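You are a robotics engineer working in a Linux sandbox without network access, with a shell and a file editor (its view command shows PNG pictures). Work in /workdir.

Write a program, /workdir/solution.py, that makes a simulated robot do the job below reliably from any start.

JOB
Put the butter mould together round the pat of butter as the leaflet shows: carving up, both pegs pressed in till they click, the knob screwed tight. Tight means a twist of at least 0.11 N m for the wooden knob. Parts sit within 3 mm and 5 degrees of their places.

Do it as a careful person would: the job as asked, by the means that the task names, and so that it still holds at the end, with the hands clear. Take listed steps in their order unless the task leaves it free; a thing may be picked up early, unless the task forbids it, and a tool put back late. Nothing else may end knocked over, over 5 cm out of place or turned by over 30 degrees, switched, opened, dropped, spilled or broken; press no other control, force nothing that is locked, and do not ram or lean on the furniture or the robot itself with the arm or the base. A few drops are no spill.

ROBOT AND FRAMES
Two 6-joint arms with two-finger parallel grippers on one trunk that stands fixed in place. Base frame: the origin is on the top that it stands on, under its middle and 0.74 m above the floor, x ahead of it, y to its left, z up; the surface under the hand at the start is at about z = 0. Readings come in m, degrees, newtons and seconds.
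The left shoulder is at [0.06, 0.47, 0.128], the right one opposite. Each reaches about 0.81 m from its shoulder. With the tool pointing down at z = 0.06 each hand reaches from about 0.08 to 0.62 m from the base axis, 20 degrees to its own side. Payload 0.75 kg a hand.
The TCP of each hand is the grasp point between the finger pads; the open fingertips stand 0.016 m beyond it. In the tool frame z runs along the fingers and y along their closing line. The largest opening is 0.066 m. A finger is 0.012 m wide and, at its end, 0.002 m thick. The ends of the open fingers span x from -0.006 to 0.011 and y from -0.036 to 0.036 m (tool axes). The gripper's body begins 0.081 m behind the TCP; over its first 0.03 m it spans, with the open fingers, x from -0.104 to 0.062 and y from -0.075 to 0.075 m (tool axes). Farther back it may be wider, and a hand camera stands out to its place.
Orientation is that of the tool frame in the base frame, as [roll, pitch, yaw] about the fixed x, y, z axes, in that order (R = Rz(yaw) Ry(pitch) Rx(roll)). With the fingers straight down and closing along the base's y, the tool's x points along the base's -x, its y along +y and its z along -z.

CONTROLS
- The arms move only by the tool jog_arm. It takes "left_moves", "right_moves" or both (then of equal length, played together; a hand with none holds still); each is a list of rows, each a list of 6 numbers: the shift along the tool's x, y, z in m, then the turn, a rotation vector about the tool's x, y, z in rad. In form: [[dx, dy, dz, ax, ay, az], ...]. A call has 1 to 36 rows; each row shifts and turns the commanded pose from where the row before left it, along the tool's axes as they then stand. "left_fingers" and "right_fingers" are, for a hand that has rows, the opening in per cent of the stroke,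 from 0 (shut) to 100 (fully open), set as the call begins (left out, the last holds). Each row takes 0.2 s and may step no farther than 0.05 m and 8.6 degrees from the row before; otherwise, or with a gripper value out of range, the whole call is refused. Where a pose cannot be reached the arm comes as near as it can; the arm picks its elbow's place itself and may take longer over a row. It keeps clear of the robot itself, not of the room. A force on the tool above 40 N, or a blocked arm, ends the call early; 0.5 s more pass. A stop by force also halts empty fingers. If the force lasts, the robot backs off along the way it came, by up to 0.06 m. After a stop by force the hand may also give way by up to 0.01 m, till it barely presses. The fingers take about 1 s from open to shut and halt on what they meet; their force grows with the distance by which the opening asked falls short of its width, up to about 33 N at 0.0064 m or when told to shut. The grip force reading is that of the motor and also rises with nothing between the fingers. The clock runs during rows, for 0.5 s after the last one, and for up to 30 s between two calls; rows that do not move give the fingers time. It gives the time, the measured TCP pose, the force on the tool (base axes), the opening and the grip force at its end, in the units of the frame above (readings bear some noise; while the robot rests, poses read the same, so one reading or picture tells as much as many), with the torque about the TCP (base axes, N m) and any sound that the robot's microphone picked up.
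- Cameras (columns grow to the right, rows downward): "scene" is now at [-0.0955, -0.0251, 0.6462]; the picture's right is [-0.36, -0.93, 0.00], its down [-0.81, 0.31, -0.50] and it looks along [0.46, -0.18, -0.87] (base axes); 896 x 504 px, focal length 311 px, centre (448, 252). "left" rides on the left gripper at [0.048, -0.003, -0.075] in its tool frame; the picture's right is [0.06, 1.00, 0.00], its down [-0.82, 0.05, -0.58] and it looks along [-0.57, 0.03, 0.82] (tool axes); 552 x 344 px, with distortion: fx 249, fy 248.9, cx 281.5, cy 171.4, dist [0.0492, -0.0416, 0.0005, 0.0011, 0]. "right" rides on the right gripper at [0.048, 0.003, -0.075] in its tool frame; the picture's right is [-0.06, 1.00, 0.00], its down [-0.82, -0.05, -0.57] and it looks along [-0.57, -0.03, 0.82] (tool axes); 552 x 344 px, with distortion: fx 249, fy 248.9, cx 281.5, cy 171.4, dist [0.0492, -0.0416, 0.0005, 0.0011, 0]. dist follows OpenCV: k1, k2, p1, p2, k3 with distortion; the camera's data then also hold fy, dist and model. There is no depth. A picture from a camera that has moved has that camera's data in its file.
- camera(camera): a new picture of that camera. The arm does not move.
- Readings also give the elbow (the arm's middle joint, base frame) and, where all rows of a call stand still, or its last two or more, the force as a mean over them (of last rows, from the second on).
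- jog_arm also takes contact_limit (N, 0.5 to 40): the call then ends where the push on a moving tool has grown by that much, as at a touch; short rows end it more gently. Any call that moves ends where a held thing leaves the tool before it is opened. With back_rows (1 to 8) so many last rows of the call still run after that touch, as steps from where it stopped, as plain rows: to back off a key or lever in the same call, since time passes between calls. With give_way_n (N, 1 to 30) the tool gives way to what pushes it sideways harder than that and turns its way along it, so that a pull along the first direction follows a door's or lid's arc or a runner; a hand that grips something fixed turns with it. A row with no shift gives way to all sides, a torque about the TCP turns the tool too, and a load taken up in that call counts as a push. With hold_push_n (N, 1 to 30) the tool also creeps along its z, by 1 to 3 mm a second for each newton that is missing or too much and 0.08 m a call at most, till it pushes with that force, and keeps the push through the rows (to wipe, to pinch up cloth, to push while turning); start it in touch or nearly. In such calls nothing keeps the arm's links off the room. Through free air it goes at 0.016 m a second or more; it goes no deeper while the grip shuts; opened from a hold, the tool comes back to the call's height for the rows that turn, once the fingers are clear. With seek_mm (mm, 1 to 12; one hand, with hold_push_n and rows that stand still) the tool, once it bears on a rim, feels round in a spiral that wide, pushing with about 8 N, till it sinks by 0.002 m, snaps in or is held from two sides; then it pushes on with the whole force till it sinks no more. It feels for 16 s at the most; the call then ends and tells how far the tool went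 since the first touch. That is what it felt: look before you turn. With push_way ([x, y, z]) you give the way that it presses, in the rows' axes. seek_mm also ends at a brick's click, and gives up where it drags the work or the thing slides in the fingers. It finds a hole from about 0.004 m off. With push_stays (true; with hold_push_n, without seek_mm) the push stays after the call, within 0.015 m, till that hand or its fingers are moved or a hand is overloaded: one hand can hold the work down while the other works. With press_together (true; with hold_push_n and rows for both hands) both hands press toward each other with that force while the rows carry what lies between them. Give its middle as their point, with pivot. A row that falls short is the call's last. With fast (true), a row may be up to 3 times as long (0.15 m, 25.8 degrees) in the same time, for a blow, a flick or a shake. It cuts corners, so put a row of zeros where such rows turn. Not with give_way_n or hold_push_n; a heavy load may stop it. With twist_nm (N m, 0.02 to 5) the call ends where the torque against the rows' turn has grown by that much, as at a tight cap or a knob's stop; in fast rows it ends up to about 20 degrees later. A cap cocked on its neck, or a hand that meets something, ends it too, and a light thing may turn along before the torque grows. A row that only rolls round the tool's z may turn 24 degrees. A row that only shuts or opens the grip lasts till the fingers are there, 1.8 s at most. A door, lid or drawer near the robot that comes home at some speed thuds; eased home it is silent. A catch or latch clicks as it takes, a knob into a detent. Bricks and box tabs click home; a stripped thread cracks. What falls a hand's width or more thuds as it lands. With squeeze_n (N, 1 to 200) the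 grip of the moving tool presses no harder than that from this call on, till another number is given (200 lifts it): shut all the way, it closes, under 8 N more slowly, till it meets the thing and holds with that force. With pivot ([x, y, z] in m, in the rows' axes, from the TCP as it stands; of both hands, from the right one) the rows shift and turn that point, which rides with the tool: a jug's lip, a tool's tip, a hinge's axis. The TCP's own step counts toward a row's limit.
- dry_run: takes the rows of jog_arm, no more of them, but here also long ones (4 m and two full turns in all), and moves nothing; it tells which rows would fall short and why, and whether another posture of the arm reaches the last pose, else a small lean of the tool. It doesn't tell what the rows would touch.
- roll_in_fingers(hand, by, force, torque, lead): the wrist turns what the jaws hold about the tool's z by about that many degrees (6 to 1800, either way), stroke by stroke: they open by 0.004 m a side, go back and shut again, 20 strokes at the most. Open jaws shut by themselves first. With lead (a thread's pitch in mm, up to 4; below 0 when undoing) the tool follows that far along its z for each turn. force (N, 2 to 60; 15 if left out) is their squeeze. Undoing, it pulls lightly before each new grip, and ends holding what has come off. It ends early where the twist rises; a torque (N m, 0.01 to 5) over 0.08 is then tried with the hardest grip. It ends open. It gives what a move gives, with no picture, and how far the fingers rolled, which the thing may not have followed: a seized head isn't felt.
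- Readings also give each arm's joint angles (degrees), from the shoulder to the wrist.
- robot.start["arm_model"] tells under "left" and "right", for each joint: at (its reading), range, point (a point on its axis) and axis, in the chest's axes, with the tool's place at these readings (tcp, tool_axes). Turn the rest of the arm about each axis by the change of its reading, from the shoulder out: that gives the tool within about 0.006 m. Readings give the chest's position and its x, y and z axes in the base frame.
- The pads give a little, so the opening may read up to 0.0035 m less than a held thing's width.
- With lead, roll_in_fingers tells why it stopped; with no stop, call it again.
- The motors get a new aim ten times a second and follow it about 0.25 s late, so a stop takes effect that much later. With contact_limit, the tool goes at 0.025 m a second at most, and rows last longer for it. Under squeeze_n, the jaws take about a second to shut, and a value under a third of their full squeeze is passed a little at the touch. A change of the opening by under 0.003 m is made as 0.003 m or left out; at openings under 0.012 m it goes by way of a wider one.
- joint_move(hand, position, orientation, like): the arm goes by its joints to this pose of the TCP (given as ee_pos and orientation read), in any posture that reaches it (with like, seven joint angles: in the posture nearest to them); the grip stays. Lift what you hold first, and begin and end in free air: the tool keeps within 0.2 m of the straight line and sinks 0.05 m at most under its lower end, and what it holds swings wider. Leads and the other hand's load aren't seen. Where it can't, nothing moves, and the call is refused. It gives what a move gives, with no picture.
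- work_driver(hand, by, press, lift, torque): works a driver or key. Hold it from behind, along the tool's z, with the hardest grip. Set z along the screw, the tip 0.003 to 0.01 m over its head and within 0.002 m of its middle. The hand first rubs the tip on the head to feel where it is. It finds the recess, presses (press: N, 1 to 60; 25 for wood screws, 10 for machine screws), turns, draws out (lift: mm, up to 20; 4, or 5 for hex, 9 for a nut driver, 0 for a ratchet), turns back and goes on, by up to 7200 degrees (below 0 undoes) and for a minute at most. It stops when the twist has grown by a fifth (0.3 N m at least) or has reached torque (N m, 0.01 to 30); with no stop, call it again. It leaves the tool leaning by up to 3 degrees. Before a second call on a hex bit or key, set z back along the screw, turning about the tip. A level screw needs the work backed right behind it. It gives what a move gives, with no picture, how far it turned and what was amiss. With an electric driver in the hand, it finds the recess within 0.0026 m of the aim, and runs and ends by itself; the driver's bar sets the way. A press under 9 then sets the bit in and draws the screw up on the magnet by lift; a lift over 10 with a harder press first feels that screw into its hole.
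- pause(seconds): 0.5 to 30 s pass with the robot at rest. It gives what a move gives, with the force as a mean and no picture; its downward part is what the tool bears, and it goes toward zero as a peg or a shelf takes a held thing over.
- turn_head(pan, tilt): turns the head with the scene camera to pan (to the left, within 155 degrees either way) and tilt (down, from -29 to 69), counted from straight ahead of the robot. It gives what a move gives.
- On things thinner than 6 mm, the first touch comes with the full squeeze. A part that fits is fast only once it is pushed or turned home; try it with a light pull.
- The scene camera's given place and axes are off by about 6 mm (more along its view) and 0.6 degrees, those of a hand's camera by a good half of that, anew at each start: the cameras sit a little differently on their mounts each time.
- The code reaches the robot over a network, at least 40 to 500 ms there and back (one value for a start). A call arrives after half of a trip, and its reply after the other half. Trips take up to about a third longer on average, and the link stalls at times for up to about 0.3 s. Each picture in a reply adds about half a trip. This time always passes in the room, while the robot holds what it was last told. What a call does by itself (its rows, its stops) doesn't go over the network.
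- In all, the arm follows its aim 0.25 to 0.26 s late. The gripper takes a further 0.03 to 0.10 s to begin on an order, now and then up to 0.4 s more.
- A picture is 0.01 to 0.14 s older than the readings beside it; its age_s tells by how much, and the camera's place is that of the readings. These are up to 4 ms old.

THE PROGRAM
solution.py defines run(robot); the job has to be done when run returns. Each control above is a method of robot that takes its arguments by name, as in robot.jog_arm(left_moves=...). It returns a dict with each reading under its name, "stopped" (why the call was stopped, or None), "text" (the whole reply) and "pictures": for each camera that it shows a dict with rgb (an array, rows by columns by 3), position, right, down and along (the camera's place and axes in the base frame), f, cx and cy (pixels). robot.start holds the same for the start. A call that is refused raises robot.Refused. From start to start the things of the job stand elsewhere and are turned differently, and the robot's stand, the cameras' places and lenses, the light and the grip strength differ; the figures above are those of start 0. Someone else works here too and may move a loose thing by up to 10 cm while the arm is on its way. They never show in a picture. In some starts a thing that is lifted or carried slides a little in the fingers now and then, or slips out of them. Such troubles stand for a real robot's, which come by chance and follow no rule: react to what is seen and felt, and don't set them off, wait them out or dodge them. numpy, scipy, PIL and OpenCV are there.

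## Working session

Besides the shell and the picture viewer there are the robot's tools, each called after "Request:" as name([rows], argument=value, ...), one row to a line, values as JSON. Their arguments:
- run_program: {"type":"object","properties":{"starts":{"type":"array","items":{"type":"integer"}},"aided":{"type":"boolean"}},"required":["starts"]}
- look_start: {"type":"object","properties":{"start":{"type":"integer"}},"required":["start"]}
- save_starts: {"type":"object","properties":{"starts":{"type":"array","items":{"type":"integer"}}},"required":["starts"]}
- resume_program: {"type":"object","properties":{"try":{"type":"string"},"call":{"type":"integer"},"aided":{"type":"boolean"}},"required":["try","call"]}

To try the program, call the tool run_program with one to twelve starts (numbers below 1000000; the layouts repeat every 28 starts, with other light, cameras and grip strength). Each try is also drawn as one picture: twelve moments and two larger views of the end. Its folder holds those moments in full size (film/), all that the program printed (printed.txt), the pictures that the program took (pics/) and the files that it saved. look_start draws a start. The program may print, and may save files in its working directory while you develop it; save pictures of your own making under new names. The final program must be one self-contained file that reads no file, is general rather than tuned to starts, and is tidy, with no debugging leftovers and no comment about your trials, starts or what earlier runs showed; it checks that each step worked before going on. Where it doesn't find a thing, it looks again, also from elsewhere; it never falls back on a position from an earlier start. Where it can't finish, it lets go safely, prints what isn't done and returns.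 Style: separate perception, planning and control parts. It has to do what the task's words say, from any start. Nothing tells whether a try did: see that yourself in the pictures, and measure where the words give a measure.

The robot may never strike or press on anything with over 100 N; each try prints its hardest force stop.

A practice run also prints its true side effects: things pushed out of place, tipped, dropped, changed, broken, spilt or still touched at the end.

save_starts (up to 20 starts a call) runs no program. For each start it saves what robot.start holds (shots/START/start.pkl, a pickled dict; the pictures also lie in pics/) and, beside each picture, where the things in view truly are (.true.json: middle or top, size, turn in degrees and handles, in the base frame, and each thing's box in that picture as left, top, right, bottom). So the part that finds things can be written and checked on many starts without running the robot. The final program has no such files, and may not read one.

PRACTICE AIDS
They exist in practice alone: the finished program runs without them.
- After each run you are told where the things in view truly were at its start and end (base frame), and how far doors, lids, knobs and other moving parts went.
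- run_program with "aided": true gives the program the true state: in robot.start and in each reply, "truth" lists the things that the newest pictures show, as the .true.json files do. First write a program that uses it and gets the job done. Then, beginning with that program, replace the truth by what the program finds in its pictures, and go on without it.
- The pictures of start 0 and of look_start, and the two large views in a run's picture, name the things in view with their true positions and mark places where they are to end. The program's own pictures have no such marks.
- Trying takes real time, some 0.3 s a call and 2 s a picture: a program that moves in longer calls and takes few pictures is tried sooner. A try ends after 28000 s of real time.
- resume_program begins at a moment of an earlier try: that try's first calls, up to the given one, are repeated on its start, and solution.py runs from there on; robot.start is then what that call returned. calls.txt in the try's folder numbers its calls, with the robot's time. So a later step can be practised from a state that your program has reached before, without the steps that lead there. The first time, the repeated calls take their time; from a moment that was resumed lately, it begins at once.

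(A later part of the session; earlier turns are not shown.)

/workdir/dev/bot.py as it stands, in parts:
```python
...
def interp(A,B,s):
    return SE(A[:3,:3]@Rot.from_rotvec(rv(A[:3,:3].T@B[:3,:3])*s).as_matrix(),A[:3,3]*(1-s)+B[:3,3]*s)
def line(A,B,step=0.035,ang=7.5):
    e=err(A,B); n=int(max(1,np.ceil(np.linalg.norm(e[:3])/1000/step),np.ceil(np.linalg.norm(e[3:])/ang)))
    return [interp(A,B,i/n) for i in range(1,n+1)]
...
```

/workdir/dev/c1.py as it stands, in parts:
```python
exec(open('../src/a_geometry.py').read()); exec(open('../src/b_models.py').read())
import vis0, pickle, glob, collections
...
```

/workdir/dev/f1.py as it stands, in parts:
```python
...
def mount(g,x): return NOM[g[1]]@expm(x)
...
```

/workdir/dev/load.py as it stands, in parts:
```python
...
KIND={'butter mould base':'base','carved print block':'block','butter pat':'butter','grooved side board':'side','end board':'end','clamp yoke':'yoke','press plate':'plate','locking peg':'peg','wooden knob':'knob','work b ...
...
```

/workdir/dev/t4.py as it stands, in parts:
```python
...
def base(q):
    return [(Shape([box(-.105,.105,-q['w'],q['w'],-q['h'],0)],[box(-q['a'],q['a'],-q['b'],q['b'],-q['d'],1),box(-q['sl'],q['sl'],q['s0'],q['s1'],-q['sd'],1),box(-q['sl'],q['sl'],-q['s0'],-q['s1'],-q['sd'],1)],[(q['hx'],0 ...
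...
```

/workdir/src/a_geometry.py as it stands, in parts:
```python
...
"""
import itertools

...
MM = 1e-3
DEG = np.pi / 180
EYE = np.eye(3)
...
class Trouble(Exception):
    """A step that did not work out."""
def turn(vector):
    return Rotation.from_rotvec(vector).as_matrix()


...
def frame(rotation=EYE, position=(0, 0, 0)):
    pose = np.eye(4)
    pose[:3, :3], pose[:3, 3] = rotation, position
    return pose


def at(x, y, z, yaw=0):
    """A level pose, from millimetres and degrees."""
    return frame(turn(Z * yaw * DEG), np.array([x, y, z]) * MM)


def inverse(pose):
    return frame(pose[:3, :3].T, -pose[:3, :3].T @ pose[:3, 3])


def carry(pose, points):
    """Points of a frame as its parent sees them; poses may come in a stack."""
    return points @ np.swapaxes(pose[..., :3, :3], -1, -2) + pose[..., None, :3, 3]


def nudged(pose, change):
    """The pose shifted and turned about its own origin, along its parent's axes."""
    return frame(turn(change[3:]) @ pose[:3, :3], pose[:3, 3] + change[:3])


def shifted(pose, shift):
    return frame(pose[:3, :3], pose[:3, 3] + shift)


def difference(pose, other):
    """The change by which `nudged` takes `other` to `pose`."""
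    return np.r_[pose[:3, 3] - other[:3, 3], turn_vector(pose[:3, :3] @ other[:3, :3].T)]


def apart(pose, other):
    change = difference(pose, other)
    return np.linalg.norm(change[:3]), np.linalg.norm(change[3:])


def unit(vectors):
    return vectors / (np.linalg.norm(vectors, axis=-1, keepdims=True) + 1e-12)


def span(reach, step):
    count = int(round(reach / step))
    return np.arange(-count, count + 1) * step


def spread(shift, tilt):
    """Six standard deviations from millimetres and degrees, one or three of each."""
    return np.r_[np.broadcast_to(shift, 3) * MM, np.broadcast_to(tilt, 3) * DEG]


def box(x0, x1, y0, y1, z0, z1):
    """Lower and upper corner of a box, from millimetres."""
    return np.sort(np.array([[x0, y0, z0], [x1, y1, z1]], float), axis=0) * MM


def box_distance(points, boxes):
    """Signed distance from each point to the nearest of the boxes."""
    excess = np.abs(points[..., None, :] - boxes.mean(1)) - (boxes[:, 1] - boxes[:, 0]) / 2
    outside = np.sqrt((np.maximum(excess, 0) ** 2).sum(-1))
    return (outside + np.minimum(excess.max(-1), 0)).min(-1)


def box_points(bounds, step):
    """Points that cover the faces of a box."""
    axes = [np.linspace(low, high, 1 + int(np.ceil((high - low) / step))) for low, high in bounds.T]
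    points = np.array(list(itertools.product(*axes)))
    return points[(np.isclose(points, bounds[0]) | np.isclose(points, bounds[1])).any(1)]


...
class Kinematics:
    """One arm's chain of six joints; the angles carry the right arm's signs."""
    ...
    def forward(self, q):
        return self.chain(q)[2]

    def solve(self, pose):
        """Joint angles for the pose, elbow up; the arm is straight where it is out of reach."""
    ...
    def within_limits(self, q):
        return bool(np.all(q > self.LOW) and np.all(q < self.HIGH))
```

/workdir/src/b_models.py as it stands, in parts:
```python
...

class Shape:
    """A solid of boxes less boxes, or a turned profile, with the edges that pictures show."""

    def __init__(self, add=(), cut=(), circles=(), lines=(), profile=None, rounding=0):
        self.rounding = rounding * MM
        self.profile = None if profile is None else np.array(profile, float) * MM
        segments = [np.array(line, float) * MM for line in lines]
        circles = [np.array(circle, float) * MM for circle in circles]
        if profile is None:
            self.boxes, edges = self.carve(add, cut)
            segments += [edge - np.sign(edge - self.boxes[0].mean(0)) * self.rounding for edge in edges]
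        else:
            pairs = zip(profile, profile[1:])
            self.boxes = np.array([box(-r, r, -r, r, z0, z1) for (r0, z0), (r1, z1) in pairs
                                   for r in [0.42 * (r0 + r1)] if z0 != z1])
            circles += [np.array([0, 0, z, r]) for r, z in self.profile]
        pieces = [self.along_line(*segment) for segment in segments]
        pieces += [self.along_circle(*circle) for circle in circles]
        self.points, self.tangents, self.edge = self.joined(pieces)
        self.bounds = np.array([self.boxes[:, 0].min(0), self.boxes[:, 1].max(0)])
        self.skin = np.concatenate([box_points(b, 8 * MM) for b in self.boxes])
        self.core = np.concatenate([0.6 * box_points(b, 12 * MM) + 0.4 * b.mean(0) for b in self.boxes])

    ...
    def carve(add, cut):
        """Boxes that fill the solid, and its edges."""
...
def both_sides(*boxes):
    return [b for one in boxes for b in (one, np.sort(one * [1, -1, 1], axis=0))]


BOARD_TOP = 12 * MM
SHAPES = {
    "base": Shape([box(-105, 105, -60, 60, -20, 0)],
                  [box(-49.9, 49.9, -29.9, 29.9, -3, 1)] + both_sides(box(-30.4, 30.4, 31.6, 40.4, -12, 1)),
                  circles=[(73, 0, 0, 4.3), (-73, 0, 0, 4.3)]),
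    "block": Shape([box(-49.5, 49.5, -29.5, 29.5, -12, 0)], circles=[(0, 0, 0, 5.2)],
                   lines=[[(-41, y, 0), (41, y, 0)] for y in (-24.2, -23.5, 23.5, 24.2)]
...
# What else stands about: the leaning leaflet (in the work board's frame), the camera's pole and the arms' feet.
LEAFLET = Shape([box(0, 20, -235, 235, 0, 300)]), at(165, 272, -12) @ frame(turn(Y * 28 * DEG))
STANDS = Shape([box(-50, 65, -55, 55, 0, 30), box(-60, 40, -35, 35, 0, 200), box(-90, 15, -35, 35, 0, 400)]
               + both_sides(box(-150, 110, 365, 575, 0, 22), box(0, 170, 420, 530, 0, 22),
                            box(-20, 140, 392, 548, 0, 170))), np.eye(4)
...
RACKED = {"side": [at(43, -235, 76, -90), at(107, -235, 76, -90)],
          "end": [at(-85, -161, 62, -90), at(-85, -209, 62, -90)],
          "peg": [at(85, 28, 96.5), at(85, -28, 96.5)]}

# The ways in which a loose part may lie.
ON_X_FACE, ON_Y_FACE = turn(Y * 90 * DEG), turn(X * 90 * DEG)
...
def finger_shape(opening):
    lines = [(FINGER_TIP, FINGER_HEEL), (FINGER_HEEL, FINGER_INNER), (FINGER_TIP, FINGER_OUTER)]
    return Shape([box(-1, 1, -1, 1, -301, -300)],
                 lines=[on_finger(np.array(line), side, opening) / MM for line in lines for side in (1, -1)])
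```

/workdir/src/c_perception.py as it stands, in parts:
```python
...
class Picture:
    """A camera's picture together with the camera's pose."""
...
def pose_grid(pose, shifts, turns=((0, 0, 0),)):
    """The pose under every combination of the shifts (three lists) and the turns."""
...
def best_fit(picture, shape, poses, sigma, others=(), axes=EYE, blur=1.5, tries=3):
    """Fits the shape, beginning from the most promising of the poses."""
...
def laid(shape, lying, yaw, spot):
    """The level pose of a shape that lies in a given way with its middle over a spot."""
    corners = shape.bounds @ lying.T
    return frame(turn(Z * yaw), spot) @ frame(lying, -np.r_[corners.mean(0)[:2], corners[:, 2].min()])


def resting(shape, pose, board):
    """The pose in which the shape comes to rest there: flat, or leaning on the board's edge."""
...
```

```bash
cd /workdir/src; cat >> b_models.py <<'E'


def hand_model(opening):
    """The hand as a shape, and points on it with the room that each of them needs."""
    levels = np.array([17, 14, 10, 5, 0, -8, -18, -30, -42, -56, -74.0])
    back = np.interp(-levels, [-17, 42, 56, 74], [-1, -33, -33, -22])
    front = np.interp(-levels, [-17, 42, 56, 74], [9.5, 26, 26, 22])
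    inner = opening / MM / 2 + np.interp(-levels, [-10, 42], [0, 4])
    outer = opening / MM / 2 + np.interp(-levels, [-17, 42], [2, 29])
    finger = np.array([(x, side * y, z) for z, x0, x1, y0, y1 in zip(levels, back, front, inner, outer)
                       for x in np.linspace(x0, x1, 5) for y in (y0, y1) for side in (1, -1)]) * MM
    body = [box(-28, 28, -76, 76, -106, -74), box(35, 63, -13, 13, -88, -62),
            box(-110, -28, -23, 23, -137, -82), box(-35, 35, -38, 38, -225, -106)]
    points = np.concatenate([finger] + [box_points(b, 14 * MM) for b in body])
    slabs = both_sides(*[box(back[k + 1], front[k + 1], inner[k], outer[k + 1], levels[k + 1], levels[k])
                         for k in range(len(levels) - 1)])
    return Solid(np.array(slabs + body)), points, np.interp(-points[:, 2], [-0.005, 0.07], [0, 0.007])
E
python - <<'E'
s=open('b_models.py').read()
s=s.replace('''class Shape:
''','''class Solid:
    """Boxes that hide what lies behind them and are in the way."""

    def __init__(self, boxes):
        self.boxes = np.array(boxes)
        self.bounds = np.array([self.boxes[:, 0].min(0), self.boxes[:, 1].max(0)])


class Shape(Solid):
''')
s=s.replace("self.boxes, edges = self.carve(add, cut)","boxes, edges = self.carve(add, cut)").replace("edge - self.boxes[0].mean(0)","edge - boxes[0].mean(0)")
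s=s.replace('''self.boxes = np.array([box(-r, r, -r, r, z0, z1) for (r0, z0), (r1, z1) in pairs
                                   for r in [0.42 * (r0 + r1)] if z0 != z1])''','''boxes = [box(-r, r, -r, r, z0, z1) for (r0, z0), (r1, z1) in pairs for r in [0.42 * (r0 + r1)]]''')
s=s.replace('''        self.bounds = np.array([self.boxes[:, 0].min(0), self.boxes[:, 1].max(0)])
        self.skin''','''        super().__init__(boxes)
        self.skin''')
s=s.replace("LEAFLET = Shape(","LEAFLET = Solid(").replace("STANDS = Shape(","STANDS = Solid(")
s=s.replace("def hand_model","@functools.lru_cache(None)\ndef hand_model")
s=s.replace('''# The ways in which''','''# Where the parts belong, in the base's frame, and the turns that leave each part as it is.
SEATS = {"block": [at(0, 0, 9)], "butter": [at(0, 0, 49)], "side": [at(0, -36, 62), at(0, 36, 62, 180)],
         "end": [at(54.1, 0, 62), at(-54.1, 0, 62)], "yoke": [at(73, 0, 68), at(-73, 0, 68)],
         "peg": [at(73, 0, 87.5), at(-73, 0, 87.5)], "plate": [at(0, 0, 61)], "knob": [at(0, 0, 93)]}
ROUND = [at(0, 0, 0, yaw) for yaw in range(0, 360, 20)]
ALIKE = {kind: {"side": ROUND[:1], "peg": ROUND, "knob": ROUND}.get(kind, ROUND[::9]) for kind in SEATS}

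# The ways in which''')
open('b_models.py','w').write(s)
s=open('a_geometry.py').read().replace("import itertools","import functools\nimport itertools"); open('a_geometry.py','w').write(s)
E
cat > d_world.py <<'E'


class Part:
    """What is known of a part: where it is, and whether it is in a rack, in a hand or in its seat."""

    def __init__(self, kind, pose=None, racked=False):
        self.kind, self.shape, self.pose, self.racked = kind, SHAPES[kind], pose, racked
        self.seat = None
        self.holder = None


class World:
    """The things on the table as last seen."""

    LOOSE = ("base", "butter", "plate", "block", "yoke", "yoke", "knob")

    def __init__(self):
        self.board = None
        self.parts = [Part(kind) for kind in self.LOOSE]
        self.parts += [Part(kind, racked=True) for kind in RACKED for _ in RACKED[kind]]
        self.base = self.parts[0]

    def of_kind(self, kind):
        return [part for part in self.parts if part.kind == kind]

    def set_board(self, pose):
        self.board = levelled(pose, BOARD_TOP)
        for kind in RACKED:
            for part, place in zip(self.of_kind(kind), RACKED[kind]):
                if part.racked:
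                    part.pose = self.board @ place

    def move_base(self, pose):
        """Takes the seated parts along."""
        motion = pose @ inverse(self.base.pose)
        for part in self.parts:
            if part is self.base or part.seat is not None:
                part.pose = motion @ part.pose

    def things(self, *but):
        """Shapes and poses of all that stands on the table."""
        return ([(SHAPES["board"], self.board), (LEAFLET[0], self.board @ LEAFLET[1])]
                + [(part.shape, part.pose) for part in self.parts
                   if part.pose is not None and part.holder is None and part not in but])


def levelled(pose, height):
    return frame(turn(Z * np.arctan2(pose[1, 0], pose[0, 0])), [pose[0, 3], pose[1, 3], height])


class Calibration:
    """How an arm's true joint angles and its camera's true mount differ from the readings."""

    MOUNTS = {"left": frame(turn([-0.4901, -0.4604, 1.4583]), [0.0478, -0.0028, -0.0743]),
              "right": frame(turn([-0.4695, -0.4968, 1.5731]), [0.048, 0.0031, -0.0744])}
    PRIOR = np.array([2.5] * 6 + [0.7] * 3) * DEG

    def __init__(self, name, kinematics):
        self.kinematics = kinematics
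        self.read_mount = self.mount = self.MOUNTS[name]
        self.terms = np.zeros(9)
        self.views = []

    def error(self, q, terms=None):
        """True less read angles: an offset for each joint, and a sag for the three that carry weight."""
        terms = self.terms if terms is None else terms
        upper, fore, hand = np.sin(np.cumsum([q[1] + Kinematics.BEND, q[2] - Kinematics.BEND, q[4]]))
        sag = terms[6:] * [upper + 0.6 * fore + 0.2 * hand - 1, fore + 0.4 * hand - 1, hand]
        return terms[:6] + [0, sag[0], sag[1], 0, sag[2], 0]

    def true_angles(self, read_pose, terms=None):
        q = self.kinematics.solve(read_pose)
        return q + self.error(q, terms)

    def read_angles(self, q):
        return q - self.error(q - self.error(q))

    def fit_mount(self, shots):
        """Finds the camera's place on the hand from pictures of the fingers at given openings."""
        sigma, poses = spread(3, 0.25), []
        for data, opening in shots:
            picture = Picture(data)
            picture.pose = self.read_mount
            grid = pose_grid(np.eye(4), [span(9 * MM, MM)] * 3)
            fit = best_fit(picture, finger_shape(opening), grid, sigma)
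            if fit.quality > 0.5:
                poses.append((np.linalg.inv(fit.covariance), difference(fit.pose, np.eye(4))))
        if not poses:
            return False
        change = np.linalg.solve(sum(w for w, _ in poses), sum(w @ x for w, x in poses))
        self.mount = inverse(nudged(np.eye(4), change)) @ self.read_mount
        return True


def fit_joints(calibrations, base):
    """Fits the arms' joint errors and the base's pose to all views of the base; returns that pose."""
    def base_pose(x):
        return nudged(base, np.r_[x[-3:-1], 0, 0, 0, x[-1]])

    def misses(x):
        out = [x[-3:] / [0.01, 0.01, 2 * DEG]]
        for calibration, terms in zip(calibrations, x[:-3].reshape(-1, 9)):
            out.append(terms / calibration.PRIOR)
            for read_pose, seen in calibration.views:
                tool = calibration.kinematics.forward(calibration.true_angles(read_pose, terms))
                out.append(difference(tool @ calibration.mount @ seen, base_pose(x)) / spread(0.7, 0.15))
        return np.concatenate(out)

    guess = np.r_[np.concatenate([c.terms for c in calibrations]), np.zeros(3)]
    x = least_squares(misses, guess, x_scale=0.01).x
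    x = least_squares(misses, x, x_scale=0.01, loss="cauchy", f_scale=3).x
    for calibration, terms in zip(calibrations, x[:-3].reshape(-1, 9)):
        calibration.terms = terms
    return base_pose(x)
E
cat > e_planning.py <<'E'


# ======================================================================
# Planning
# ======================================================================

FULL_OPENING = 0.066
FINGER_END = np.array([4, 0, 16.5]) * MM

# Ways to grip: a point on the surface, the way in, the closing line, the width, how deep the
# fingertips go, the shifts along the edge that may be tried, and the largest lean.
GRIPS = {
    "block": [((0, 0, 0), -Z, Y, 59, 7.5, (0, 12, -12), 50)],
    "butter": [((0, 0, 0), -Z, Y, 54, 21, (0, 8, -8), 60)],
    "side": [((0, 0, 0), -Z, Y, 12, 11, (0, 15, -15, 35, -35), 60)],
    "end": [((0, 0, 0), -Z, X, 8, 11, (0, 10, -10, 22, -22), 60)],
    "yoke": [((0, 0, 0), -Z, X, 16, 11, (0, 14, -14, 30, -30), 60),
             ((8, 0, -7), -X, Z, 14, 12, (0, 14, -14, 28, -28), 40),
             ((-8, 0, -7), X, Z, 14, 12, (0, 14, -14, 28, -28), 40)],
    "peg": [((0, 0, 0), -Z, Y, 18, 15, (0,), 50)],
    "plate": [((0, 0, 0), -Z, Y, 58, 6.5, (0, 12, -12), 50)],
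    "knob": [((0, 0, 0), -Z, Y, 32, 15, (0,), 0)],
}

# How far above its seat a part is clear of the mould, and how far it must rise to leave its rack.
ENTRY = {"block": 3, "butter": 0, "side": 11, "end": 62, "yoke": 20, "peg": 77, "plate": 13, "knob": 8}
RACK_DEPTH = {"side": 11, "end": 16, "peg": 35}
HOVER = 14 * MM


class Grasp:
    """The tool's pose in a part's frame, and the part's width between the fingers."""

    def __init__(self, tool, width, cost=0.0):
        self.tool, self.width, self.cost = tool, width, cost
        self.opening = min(FULL_OPENING, width + 14 * MM)
        self.release = min(FULL_OPENING, width + 5 * MM)


@functools.lru_cache(None)
def grasps_of(kind):
    found = []
    for point, way, closing, width, depth, shifts, most in GRIPS[kind]:
        for shift, lean, side in itertools.product(shifts, span(most, 10) * DEG, (1, -1)):
            z = turn(closing * lean) @ way
            rotation = np.array([np.cross(side * closing, z), side * closing, z]).T
            deep = depth - 3 * abs(np.sin(lean))
            tip = point + np.cross(closing, way) * shift + way * deep + (z - way * np.cos(lean)) * min(5, deep / 2)
            middle = X * FINGER_END[0] if kind == "knob" else 0
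            tool = frame(rotation, tip * MM - rotation @ (FINGER_END - middle))
            found.append(Grasp(tool, width * MM, (lean / (35 * DEG)) ** 2 + (shift / 14) ** 2))
    return sorted(found, key=lambda grasp: grasp.cost)


def clearance(points, room, things, far=0.03):
    """The least room that the points have to spare, from the table and from the things."""
    least = min(far, (points[:, 2] - room).min())
    for shape, pose in things:
        local = (points - pose[:3, 3]) @ pose[:3, :3]
        near = ((local > shape.bounds[0] - far) & (local < shape.bounds[1] + far)).all(1)
        if near.any():
            least = min(least, (box_distance(local[near], shape.boxes) - room[near]).min())
    return least


def hand_clearance(tool, opening, things):
    _, points, room = hand_model(round(opening, 3))
    return clearance(carry(tool, points), room, things)


def hand_at(tool, opening):
    return hand_model(round(opening, 3))[0], tool


def strain(arm, tool):
    """A cost for the arm's posture at this pose: high when stretched or twisted, infinite out of reach."""
    q = arm.calibration.read_angles(arm.kinematics.solve(tool))
    if not (arm.kinematics.within_limits(q) and arm.kinematics.solve(tool)[2] > Kinematics.LOW[2]):
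        return np.inf
    elbow, forearm, wrist, roll = q[2:] / DEG
    return (max(0, 60 - elbow) / 25) ** 2 + (forearm / 70) ** 2 + (max(0, 35 - wrist) / 15) ** 2 + (roll / 200) ** 2


def crowding(room):
    return np.inf if room < 0.5 * MM else (2 * MM / room) ** 1.5


def aimed(arm, target, tilt, lean, spin, distance):
    """A tool pose whose camera looks at the target past the fingertips; angles from the arm's own line."""
    toward = target - arm.kinematics.shoulder
    rotation = (turn(Z * np.arctan2(toward[1], toward[0])) @ turn(-Y * tilt * DEG) @ turn(X * lean * DEG)
                @ np.diag([-1.0, 1, -1]) @ turn(Z * spin * DEG))
    return looking(arm, rotation, target, distance)


def looking(arm, rotation, target, distance):
    sight = arm.calibration.mount[:3, 3] + distance * unit(np.array([-0.36, 0, 0.93]))
    return frame(rotation, target - rotation @ sight)


class Planner:
    """Chooses arms, grasps and paths."""

    def __init__(self, world, arms):
        self.world, self.arms = world, arms

    def other(self, arm):
        return self.arms[arm is self.arms[0]]

    def obstacles(self, *but):
        return self.world.things(*but) + [STANDS]

    # ---- paths

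    def load(self, arm, opening=None):
        """Points of the hand and of what it holds, in the tool's frame, with the room they need."""
        _, points, room = hand_model(round(arm.opening if opening is None else opening, 3))
        if arm.part is None:
            return points, room
        held = carry(arm.grip, arm.part.shape.skin)
        return np.r_[points, held], np.r_[room, np.zeros(len(held))]

    def raised(self, arm, q, height, points):
        """Postures from q upward till all the points are above the height."""
        path = [q]
        while len(path) < 30:
            tool = arm.kinematics.forward(path[-1])
            if carry(tool, points)[:, 2].min() >= height:
                break
            step = arm.kinematics.solve(shifted(tool, Z * 0.015))
            if step[2] < min(path[-1][2], 45 * DEG) or step[4] > 115 * DEG:
                step = path[-1] - np.eye(6)[1] * 0.015 / np.linalg.norm(tool[:3, 3] - arm.kinematics.shoulder)
            path.append(step)
        return path

    def path(self, arm, goal):
        """Postures that take the arm and what it holds through free air to the goal."""
        points, room = self.load(arm)
        other = self.other(arm)
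        things = self.obstacles() + [hand_at(other.tool, other.opening)]
        start, end = arm.kinematics.solve(arm.tool), arm.kinematics.solve(goal)

        def spare(q):
            return clearance(carry(arm.kinematics.forward(q), points), room, things)

        ends = [(arm.kinematics.forward(q), spare(q)) for q in (start, end)]
        best = (-np.inf, None)
        for height in (0, 0.09, 0.12, 0.15, 0.19, 0.24, 0.3):
            up, down = self.raised(arm, start, height, points), self.raised(arm, end, height, points)
            count = int(np.abs(down[-1] - up[-1]) @ [0.6, 0.6, 0.5, 0.25, 0.25, 0.12] / 0.015) + 1
            path = up + list(np.linspace(up[-1], down[-1], count + 1)[1:-1]) + down[::-1]
            worst = np.inf
            for q in path:
                tool = arm.kinematics.forward(q)
                needed = min([0.02] + [room_there - MM + 0.25 * apart(tool, pose)[0] for pose, room_there in ends])
                worst = min(worst, spare(q) - needed)
                if worst < max(best[0], -0.012):
                    break
            else:
                best = (worst, path)
                if worst >= 0:
                    break
        if best[1] is None:
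            raise Trouble(f"the {arm.name} arm has no free path")
        return best[1]

    def view(self, arm, target, like=None, distance=0.2):
        """A pose from which the arm's camera sees the target, turned as `like` if that can be."""
        poses = [aimed(arm, target, tilt, 0, spin, distance) for tilt in (0, 15, 30, 45)
                 for spin in range(-150, 151, 50)]
        if like is not None:
            poses.append(looking(arm, like[:3, :3], target, distance))
        things = self.obstacles()
        costs = [0.3 * strain(arm, pose) + (0 if like is None else 2 * apart(pose, like)[1]) for pose in poses]
        for k in np.argsort(costs):
            if np.isfinite(costs[k]) and hand_clearance(poses[k], FULL_OPENING, things) > 0.015:
                return poses[k]
        if distance > 0.3:
            raise Trouble(f"the {arm.name} arm cannot look there")
        return self.view(arm, target, like, distance + 0.04)

    # ---- grasps

    @staticmethod
    def lift_of(part):
        return RACK_DEPTH[part.kind] * MM + 0.008 if part.racked else 0.012

    def pick(self, arm, part, grasp):
        """The cost of taking the part so, and the tool's pose for it."""
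        things, options = self.obstacles(), []
        for alike in ALIKE[part.kind] if part.shape.profile is not None else ROUND[:1]:
            tool = part.pose @ alike @ grasp.tool
            cost = strain(arm, tool) + 0.3 * strain(arm, shifted(tool, Z * self.lift_of(part)))
            if tool[2, 2] < -0.4 and np.isfinite(cost):
                options.append((cost, tool))
        best = (np.inf, None)
        for cost, tool in sorted(options, key=lambda option: option[0]):
            if cost < best[0]:
                poses = [shifted(tool, -tool[:3, 2] * back) for back in (0, 0.015, 0.035)]
                cost += crowding(min(hand_clearance(pose, grasp.opening, things) for pose in poses))
                best = min(best, (cost, tool), key=lambda option: option[0])
        return best

    def put(self, arm, part, grasp, seat):
        """The cost of seating the part with this grasp, and the part's pose in the base's frame then."""
        options = []
        for alike in ALIKE[part.kind]:
            tool = self.world.base.pose @ seat @ alike @ grasp.tool
            cost = strain(arm, tool) + 0.5 * strain(arm, shifted(tool, Z * (ENTRY[part.kind] * MM + HOVER)))
            if tool[2, 2] < -0.55 and np.isfinite(cost):
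                options.append((cost, tool, seat @ alike))
        best, things = (np.inf, None), self.obstacles(part)
        for cost, tool, place in sorted(options, key=lambda option: option[0]):
            if cost < best[0]:
                tool = shifted(tool, Z * 0.01 * (part.kind == "plate"))
                cost += crowding(hand_clearance(tool, grasp.release, things) + MM)
                best = min(best, (cost, place), key=lambda option: option[0])
        return best

    def meeting(self, giver, given, taker, taken):
        """Where a part can pass from one grasp to the other: its cost and the part's pose, or None."""
        way_a, way_b = given.tool[:3, 2], taken.tool[:3, 2]
        if not -0.45 < way_a @ way_b < 0.6:
            return None
        holding = [hand_at(given.tool, given.opening)]
        _, points, room = hand_model(round(taken.opening, 3))
        if clearance(carry(taken.tool, points), room, holding) < 0.009:
            return None
        across, down = unit(way_b - way_a), unit(way_a + way_b)
        local = np.array([np.cross(across, -down), across, -down]).T
        facing = turn(Z * np.pi * (taker.name == "left"))
        middle = (given.tool[:3, 3] + taken.tool[:3, 3]) / 2
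        best = (np.inf, None)
        for x, tip, swing in itertools.product((0.2, 0.28), (0, 20, -20), (0, 20)):
            rotation = turn(-Y * swing * DEG) @ turn(X * tip * DEG) @ facing @ local.T
            pose = frame(rotation, np.array([x, 0, 0.24]) - rotation @ middle)
            cost = strain(giver, pose @ given.tool) + strain(taker, pose @ taken.tool)
            best = min(best, (cost, pose), key=lambda option: option[0])
        return best if best[0] < 8 else None

    def route(self, part, seat):
        """The cheapest way of the part into the seat: its cost and the (arm, grasp) pairs that hold it in turn."""
        grasps = grasps_of(part.kind)
        if part.holder is None:
            starts = [(self.pick(arm, part, g)[0] + 0.3 * g.cost, arm, g) for arm in self.arms for g in grasps]
        else:
            starts = [(0, part.holder, part.holder.grasp())]
        starts = sorted([s for s in starts if np.isfinite(s[0])], key=lambda s: s[0])
        best = min([(cost + g.cost + self.put(arm, part, g, seat)[0], [(arm, g)]) for cost, arm, g in starts]
                   + [(np.inf, None)], key=lambda option: option[0])
        if best[0] < 14 or part.kind not in ("side", "end", "yoke"):
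            return best
        ends = [(self.put(arm, part, g, seat)[0] + g.cost, arm, g) for arm in self.arms for g in grasps]
        ends = sorted([e for e in ends if np.isfinite(e[0])], key=lambda e: e[0])
        pairs = sorted(itertools.product(starts, ends[:40]), key=lambda pair: pair[0][0] + pair[1][0])
        for (cost_a, giver, given), (cost_b, taker, taken) in pairs:
            if cost_a + cost_b + 10 > best[0]:
                break
            if giver is not taker and self.meeting(giver, given, taker, taken):
                return cost_a + cost_b + 10, [(giver, given), (taker, taken)]
        for (cost_a, arm, first), (cost_b, same, last) in pairs[:60]:
            helper = self.other(arm)
            for middle in grasps if arm is same and cost_a + cost_b + 20 < best[0] else ():
                if self.meeting(arm, first, helper, middle) and self.meeting(helper, middle, arm, last):
                    return cost_a + cost_b + 20, [(arm, first), (helper, middle), (arm, last)]
        return best
E
cat > ../dev/p1.py <<'E'
exec(open('load.py').read()); import json
class A:
    def __init__(s,n,sg): s.name=n; s.kinematics=Kinematics([.06,.47*sg,.128]); s.calibration=Calibration(n,s.kinematics); s.part=None; s.opening=.066; s.tool=frame(np.diag([-1.,1,-1]),[.3,.47*sg,.27])
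def world(S):
    th=json.load(open(f'../shots/{S}/pics/000_scene.true.json'))['things']; w=World()
    b=[t for t in th if t['name']=='work board'][0]; w.set_board(at(b['centre'][0]*1000,b['centre'][1]*1000,12,b['yaw']+90))
    for k in set(w.LOOSE):
        for p,t in zip(w.of_kind(k),[t for t in th if KIND.get(t['name'])==k]):
            ly=ON_X_FACE if t['tilt']>60 else EYE
            p.pose=resting(p.shape,laid(p.shape,ly,t['yaw']*DEG,np.r_[t['centre'][:2],.012]),w.board)
    return w
if __name__=='__main__':
  for S in map(int,sys.argv[1:]):
    w=world(S); arms=[A('left',1),A('right',-1)]; pl=Planner(w,arms); out=f'{S}:'; t0=time.time()
    for k in SEATS:
        parts=w.of_kind(k)
        if any(p.pose is None for p in parts): out+=f' {k}?'; continue
        R={(i,j):pl.route(p,s) for i,p in enumerate(parts) for j,s in enumerate(SEATS[k])}
        perm=min(itertools.permutations(range(len(parts))),key=lambda pm:sum(R[i,j][0] for i,j in enumerate(pm)))
        out+=f' {k[:3]}'
        for i,j in enumerate(perm):
            c,r=R[i,j]; out+=f" {c:.0f}"+(''.join(a.name[0].upper()+'%d'%np.degrees(np.arccos(abs(g.tool[2,2]))).round() for a,g in r) if r else '!!!')
            parts[i].pose=w.base.pose@SEATS[k][j]; parts[i].seat=SEATS[k][j]; parts[i].racked=False
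        out+=' |'
    print(out,f'{time.time()-t0:.0f}s',flush=True)
E
cd ../dev; (python p1.py $(seq 0 13) > /tmp/o1 2>&1 &  python p1.py $(seq 14 27) > /tmp/o2 2>&1; wait); cat /tmp/o1 /tmp/o2
```

```text
0: blo 2L10 | but 1L20 | sid 1R0 1R0 | end 1R0 1R0 | yok 1R0 2R0 | peg 1R20 1R10 | pla 2L20 | kno infL0 | 9s
1: blo 1L0 | but 0L0 | sid 1R0 1R0 | end 1R0 2R10 | yok 3R10 1R0 | peg 1L10 1R10 | pla 1L0 | kno 0L0 | 9s
2: blo 2L0 | but inf!!! | sid 1R0 2R10 | end 1R0 6R40 | yok 1L0 1R0 | peg 1L10 1L20 | pla 1L0 | kno 0L0 | 11s
3: blo 2L0 | but 0L0 | sid 1R0 2R10 | end 1R0 5R30 | yok 1R0 infR0 | peg 1L20 1R20 | pla inf!!! | kno 0L0 | 9s
4: blo 2L10 | but 1L10 | sid 1R0 1R0 | end 1R0 1R0 | yok 1R0 2R0 | peg 1R20 1R10 | pla 2L20 | kno infL0 | 9s
5: blo 2L0 | but 1L0 | sid 1R0 2R10 | end 1R0 3R20 | yok 1R0 5L10 | peg 1L20 1R20 | pla 1L10 | kno 1L0 | 9s
6: blo 2L0 | but 0L0 | sid 1R0 1R0 | end 1R0 2R10 | yok 1R0 3R10 | peg 1L10 1R10 | pla 1L0 | kno 0L0 | 9s
7: blo 1L0 | but 0L0 | sid 3R10 1R10 | end 11R50 1R0 | yok 1R0 infR0 | peg 1L10 1L20 | pla 1L0 | kno 0L0 | 9s
8: blo 2L10 | but 1L20 | sid 1R0 1R0 | end 1R0 1R0 | yok 1R0 2R0 | peg 1R20 1R10 | pla 2L20 | kno infL0 | 8s
9: blo 3L20 | but 2L20 | sid 1R0 1R0 | end 1R0 1R0 | yok 1R0 1R0 | peg 1R20 1R10 | pla 3L30 | kno infL0 | 9s
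10: blo 2L10 | but 1L10 | sid 1R0 1R0 | end 1R0 1R0 | yok 1R0 1R0 | peg 1L20 1R20 | pla 2L10 | kno infL0 | 8s
11: blo 2L10 | but 1L10 | sid 1R0 1R0 | end 1R0 1R0 | yok 1R0 infR90 | peg 1R10 0R0 | pla 2L10 | kno infL0 | 19s
12: blo 4L20 | but 0L0 | sid 3R20 1R10 | end 2L10 2R10 | yok 1R0 infR0 | peg 0L0 1L10 | pla 1L0 | kno 0L0 | 10s
13: blo 2L0 | but 0L0 | sid 2R10 1R0 | end 1R0 2R10 | yok 3R10 1R0 | peg 1L20 1R20 | pla 1L0 | kno 0L0 | 8s
14: blo 2L10 | but 0L10 | sid 1R0 1R0 | end 1R0 1R0 | yok 1R0 2R10 | peg 1R10 0R0 | pla 1L10 | kno infL0 | 9s
15: blo 2L10 | but 1L10 | sid 1R0 1R0 | end 1R0 2R10 | yok 3R10 infR90 | peg 1R20 1R10 | pla 1L10 | kno infL0 | 16s
16: blo 2L10 | but 1L10 | sid 1R0 1R0 | end 1R0 2R10 | yok 1R0 2R10 | peg 1R20 1R10 | pla 2L10 | kno infL0 | 9s
17: blo 2L0 | but 1L0 | sid 3R20 5R30 | end 2R20 7R40 | yok infR0 2R10 | peg 1L10 1L20 | pla 1L0 | kno 0L0 | 9s
18: blo 1L0 | but 0L0 | sid 1R0 1R0 | end 1R0 2R10 | yok infR90 3R10 | peg 1L10 1R10 | pla 1L10 | kno 0L0 | 16s
19: blo 2R0 | but 1L10 | sid 1R0 1R0 | end 1R0 1R0 | yok 1R0 2R0 | peg 1R10 0R0 | pla 2L10 | kno infL0 | 8s
20: blo 2L10 | but 0L10 | sid 1R0 1R0 | end 1R0 1R0 | yok infR90 3R10 | peg 1R10 1R0 | pla 2L10 | kno infL0 | 18s
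21: blo inf!!! | but 0L0 | sid 1R0 1R0 | end 1R0 2R10 | yok 1R0 5R10 | peg 1L10 1R10 | pla 1L0 | kno 0L0 | 9s
22: blo 2L10 | but 0L10 | sid 1R0 1R0 | end 1R0 2R10 | yok 2R10 inf!!! | peg 1R20 1R10 | pla 1L10 | kno infL0 | 9s
23: blo 5L20 | but 3L30 | sid 1R0 1R0 | end 1R0 1R0 | yok 1R0 1R0 | peg 1R20 1R10 | pla 5L30 | kno infL0 | 8s
24: blo 2L10 | but inf!!! | sid 4R20 2R20 | end 3L20 3R20 | yok 1L0 inf!!! | peg 1L10 1L10 | pla 1L0 | kno 0L0 | 9s
25: blo 2L10 | but 0L0 | sid 1R0 1R0 | end 1R0 2R10 | yok 1R0 5R10 | peg 1L10 1R10 | pla 1L0 | kno 0L0 | 9s
26: blo 1L0 | but 0L0 | sid 1R0 2R0 | end 1R0 1R0 | yok 1R0 4R10 | peg 1L10 1R20 | pla 1L0 | kno 0L0 | 9s
27: blo 2R0 | but 0L0 | sid 1R0 2R10 | end 1R0 3R20 | yok 9R20 1R0 | peg 1L20 1R20 | pla 1L10 | kno 1L0 | 8s
```

```bash
cd /workdir/dev; cat > p2.py <<'E'
__name__='x'; exec(open('p1.py').read())
for S,k in ((2,'butter'),(24,'butter'),(3,'plate'),(21,'block'),(22,'yoke'),(24,'yoke')):
    w=world(S); arms=[A('left',1),A('right',-1)]; pl=Planner(w,arms)
    for part in w.of_kind(k):
        print(S,k,part.pose[:3,3]*1000,part.pose[:3,2],part.pose[:3,0])
        res=[]
        for arm in arms:
            for g in grasps_of(k):
                tool=part.pose@g.tool; st=strain(arm,tool)
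                if np.isfinite(st) and tool[2,2]<-.4:
                    names=['board','leaflet']+[p.kind for p in w.parts]+['stands']
                    cl=[min(hand_clearance(shifted(tool,-tool[:3,2]*b),g.opening,[t]) for b in (0,.015,.035)) for t in pl.obstacles()]
                    res.append((min(cl)*1000,arm.name,round(st,1),names[np.argmin(cl)],(g.tool[:3,2]).round(2),round(g.cost,1),round(pl.put(arm,part,g,SEATS[k][0])[0],1)))
        for r in sorted(res,key=lambda r:-r[0])[:3]: print('    ',r)
E
python p2.py
```

```text
2 butter [383. -53.  52.] [0. 0. 1.] [ 0.97 -0.26  0.  ]
     (np.float64(-0.47766521085602226), 'left', np.float64(0.5), 'board', array([ 0.64,  0.  , -0.77]), np.float64(1.6), np.float64(1.3))
     (np.float64(-0.47766521085602226), 'right', np.float64(0.7), 'board', array([ 0.64,  0.  , -0.77]), np.float64(1.6), np.float64(1.0))
     (np.float64(-0.49472614493643874), 'left', np.float64(0.5), 'board', array([ 0.5 ,  0.  , -0.87]), np.float64(1.1), np.float64(0.9))
24 butter [528.  37.  52.] [0. 0. 1.] [0.17 0.98 0.  ]
     (np.float64(-2.59094449030142), 'right', np.float64(1.3), 'side', array([ 0.64,  0.  , -0.77]), np.float64(1.6), np.float64(0.4))
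     (np.float64(-3.980129911636903), 'right', np.float64(0.9), 'side', array([ 0.64,  0.  , -0.77]), np.float64(1.3), np.float64(0.4))
     (np.float64(-6.70776222073035), 'right', np.float64(0.7), 'side', array([ 0.77,  0.  , -0.64]), np.float64(2.4), np.float64(1.4))
3 plate [480. 107.  24.] [0. 0. 1.] [ 1.   -0.07  0.  ]
     (np.float64(-6.328881481396108), 'left', np.float64(1.4), 'board', array([-0.17,  0.  , -0.98]), np.float64(0.1), np.float64(0.1))
     (np.float64(-6.332465306159103), 'left', np.float64(0.9), 'board', array([-0.17,  0.  , -0.98]), np.float64(0.8), np.float64(0.1))
     (np.float64(-6.831545697627773), 'left', np.float64(1.4), 'board', array([ 0.77,  0.  , -0.64]), np.float64(2.8), np.float64(1.8))
21 block [100.   4.  12.] [0. 0. 1.] [-0.16  0.99  0.  ]
     (np.float64(-6.831060754282584), 'right', np.float64(1.1), 'stands', array([ 0.5 ,  0.  , -0.87]), np.float64(1.5), np.float64(2.1))
     (np.float64(-7.060681467422014), 'left', np.float64(1.0), 'stands', array([ 0.5 ,  0.  , -0.87]), np.float64(1.5), np.float64(2.6))
     (np.float64(-7.060681467422014), 'right', np.float64(1.7), 'stands', array([ 0.5 ,  0.  , -0.87]), np.float64(1.5), inf)
22 yoke [ 202. -217.   34.] [0. 0. 1.] [-0.96  0.28  0.  ]
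     (np.float64(6.99999999999999), 'right', np.float64(0.0), 'yoke', array([ 0.  , -0.17, -0.98]), np.float64(4.7), np.float64(0.4))
     (np.float64(6.9999999999999885), 'left', np.float64(1.2), 'yoke', array([ 0.  ,  0.5 , -0.87]), np.float64(5.3), np.float64(0.6))
     (np.float64(6.9999999999999885), 'right', np.float64(1.7), 'yoke', array([ 0.  , -0.5 , -0.87]), np.float64(0.7), np.float64(0.5))
22 yoke [ 198.24 -457.37    8.  ] [-0.93 -0.37  0.  ] [-0. -0. -1.]
     (np.float64(-2.954609567635139), 'right', np.float64(0.8), 'board', array([ 0.77, -0.64,  0.  ]), np.float64(1.3), inf)
     (np.float64(-4.281714219853247), 'right', np.float64(0.2), 'stands', array([ 0.77, -0.64,  0.  ]), np.float64(2.3), inf)
     (np.float64(-4.406970388843989), 'right', np.float64(0.1), 'board', array([ 0.87, -0.5 ,  0.  ]), np.float64(4.7), inf)
24 yoke [191.   6.  34.] [0. 0. 1.] [-0.99  0.14  0.  ]
     (np.float64(6.999999999999979), 'left', np.float64(0.6), 'yoke', array([ 0.,  0., -1.]), np.float64(0.0), np.float64(0.2))
     (np.float64(6.999999999999979), 'left', np.float64(0.0), 'yoke', array([ 0.,  0., -1.]), np.float64(0.0), np.float64(0.2))
     (np.float64(6.999999999999979), 'right', np.float64(0.0), 'yoke', array([ 0.,  0., -1.]), np.float64(0.0), np.float64(0.9))
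24 yoke [ 278.81 -334.04    8.  ] [-0.07  1.    0.  ] [-0.  0. -1.]
     (np.float64(-4.403222833013254), 'right', np.float64(0.6), 'board', array([ 0.94, -0.34,  0.  ]), np.float64(4.3), inf)
     (np.float64(-4.422110018465764), 'right', np.float64(0.4), 'board', array([ 0.94, -0.34,  0.  ]), np.float64(4.3), inf)
     (np.float64(-4.429133991435302), 'right', np.float64(0.1), 'board', array([ 0.98, -0.17,  0.  ]), np.float64(4.1), inf)
```

```bash
cd /workdir/dev; cat > p3.py <<'E'
__name__='x'; exec(open('p1.py').read())
w=world(11); arms=[A('left',1),A('right',-1)]; pl=Planner(w,arms); G=grasps_of('yoke')
side=[g for g in G if abs(g.width-.014)<1e-4]; top=[g for g in G if g.width>.015]
res=[]
for a in side[:80]:
    for b in top[:60]:
        _,P,room=hand_model(round(b.opening,3)); c=clearance(carry(b.tool,P),room,[hand_at(a.tool,a.opening)])
        if c>.004: res.append((a.cost+b.cost,c,a,b))
res.sort(key=lambda r:r[0]); print(len(res))
for cost,c,a,b in res[:12]:
    m=pl.meeting(arms[1],a,arms[0],b)
    print(round(cost,1),round(c*1000,1),a.tool[:3,3]*1000,a.tool[:3,2],b.tool[:3,3]*1000,b.tool[:3,2],m and round(m[0],1), m and [np.degrees(x.kinematics.solve(m[1]@g.tool)).round() for x,g in ((arms[1],a),(arms[0],b))])
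E
python p3.py
```

```text
0
```

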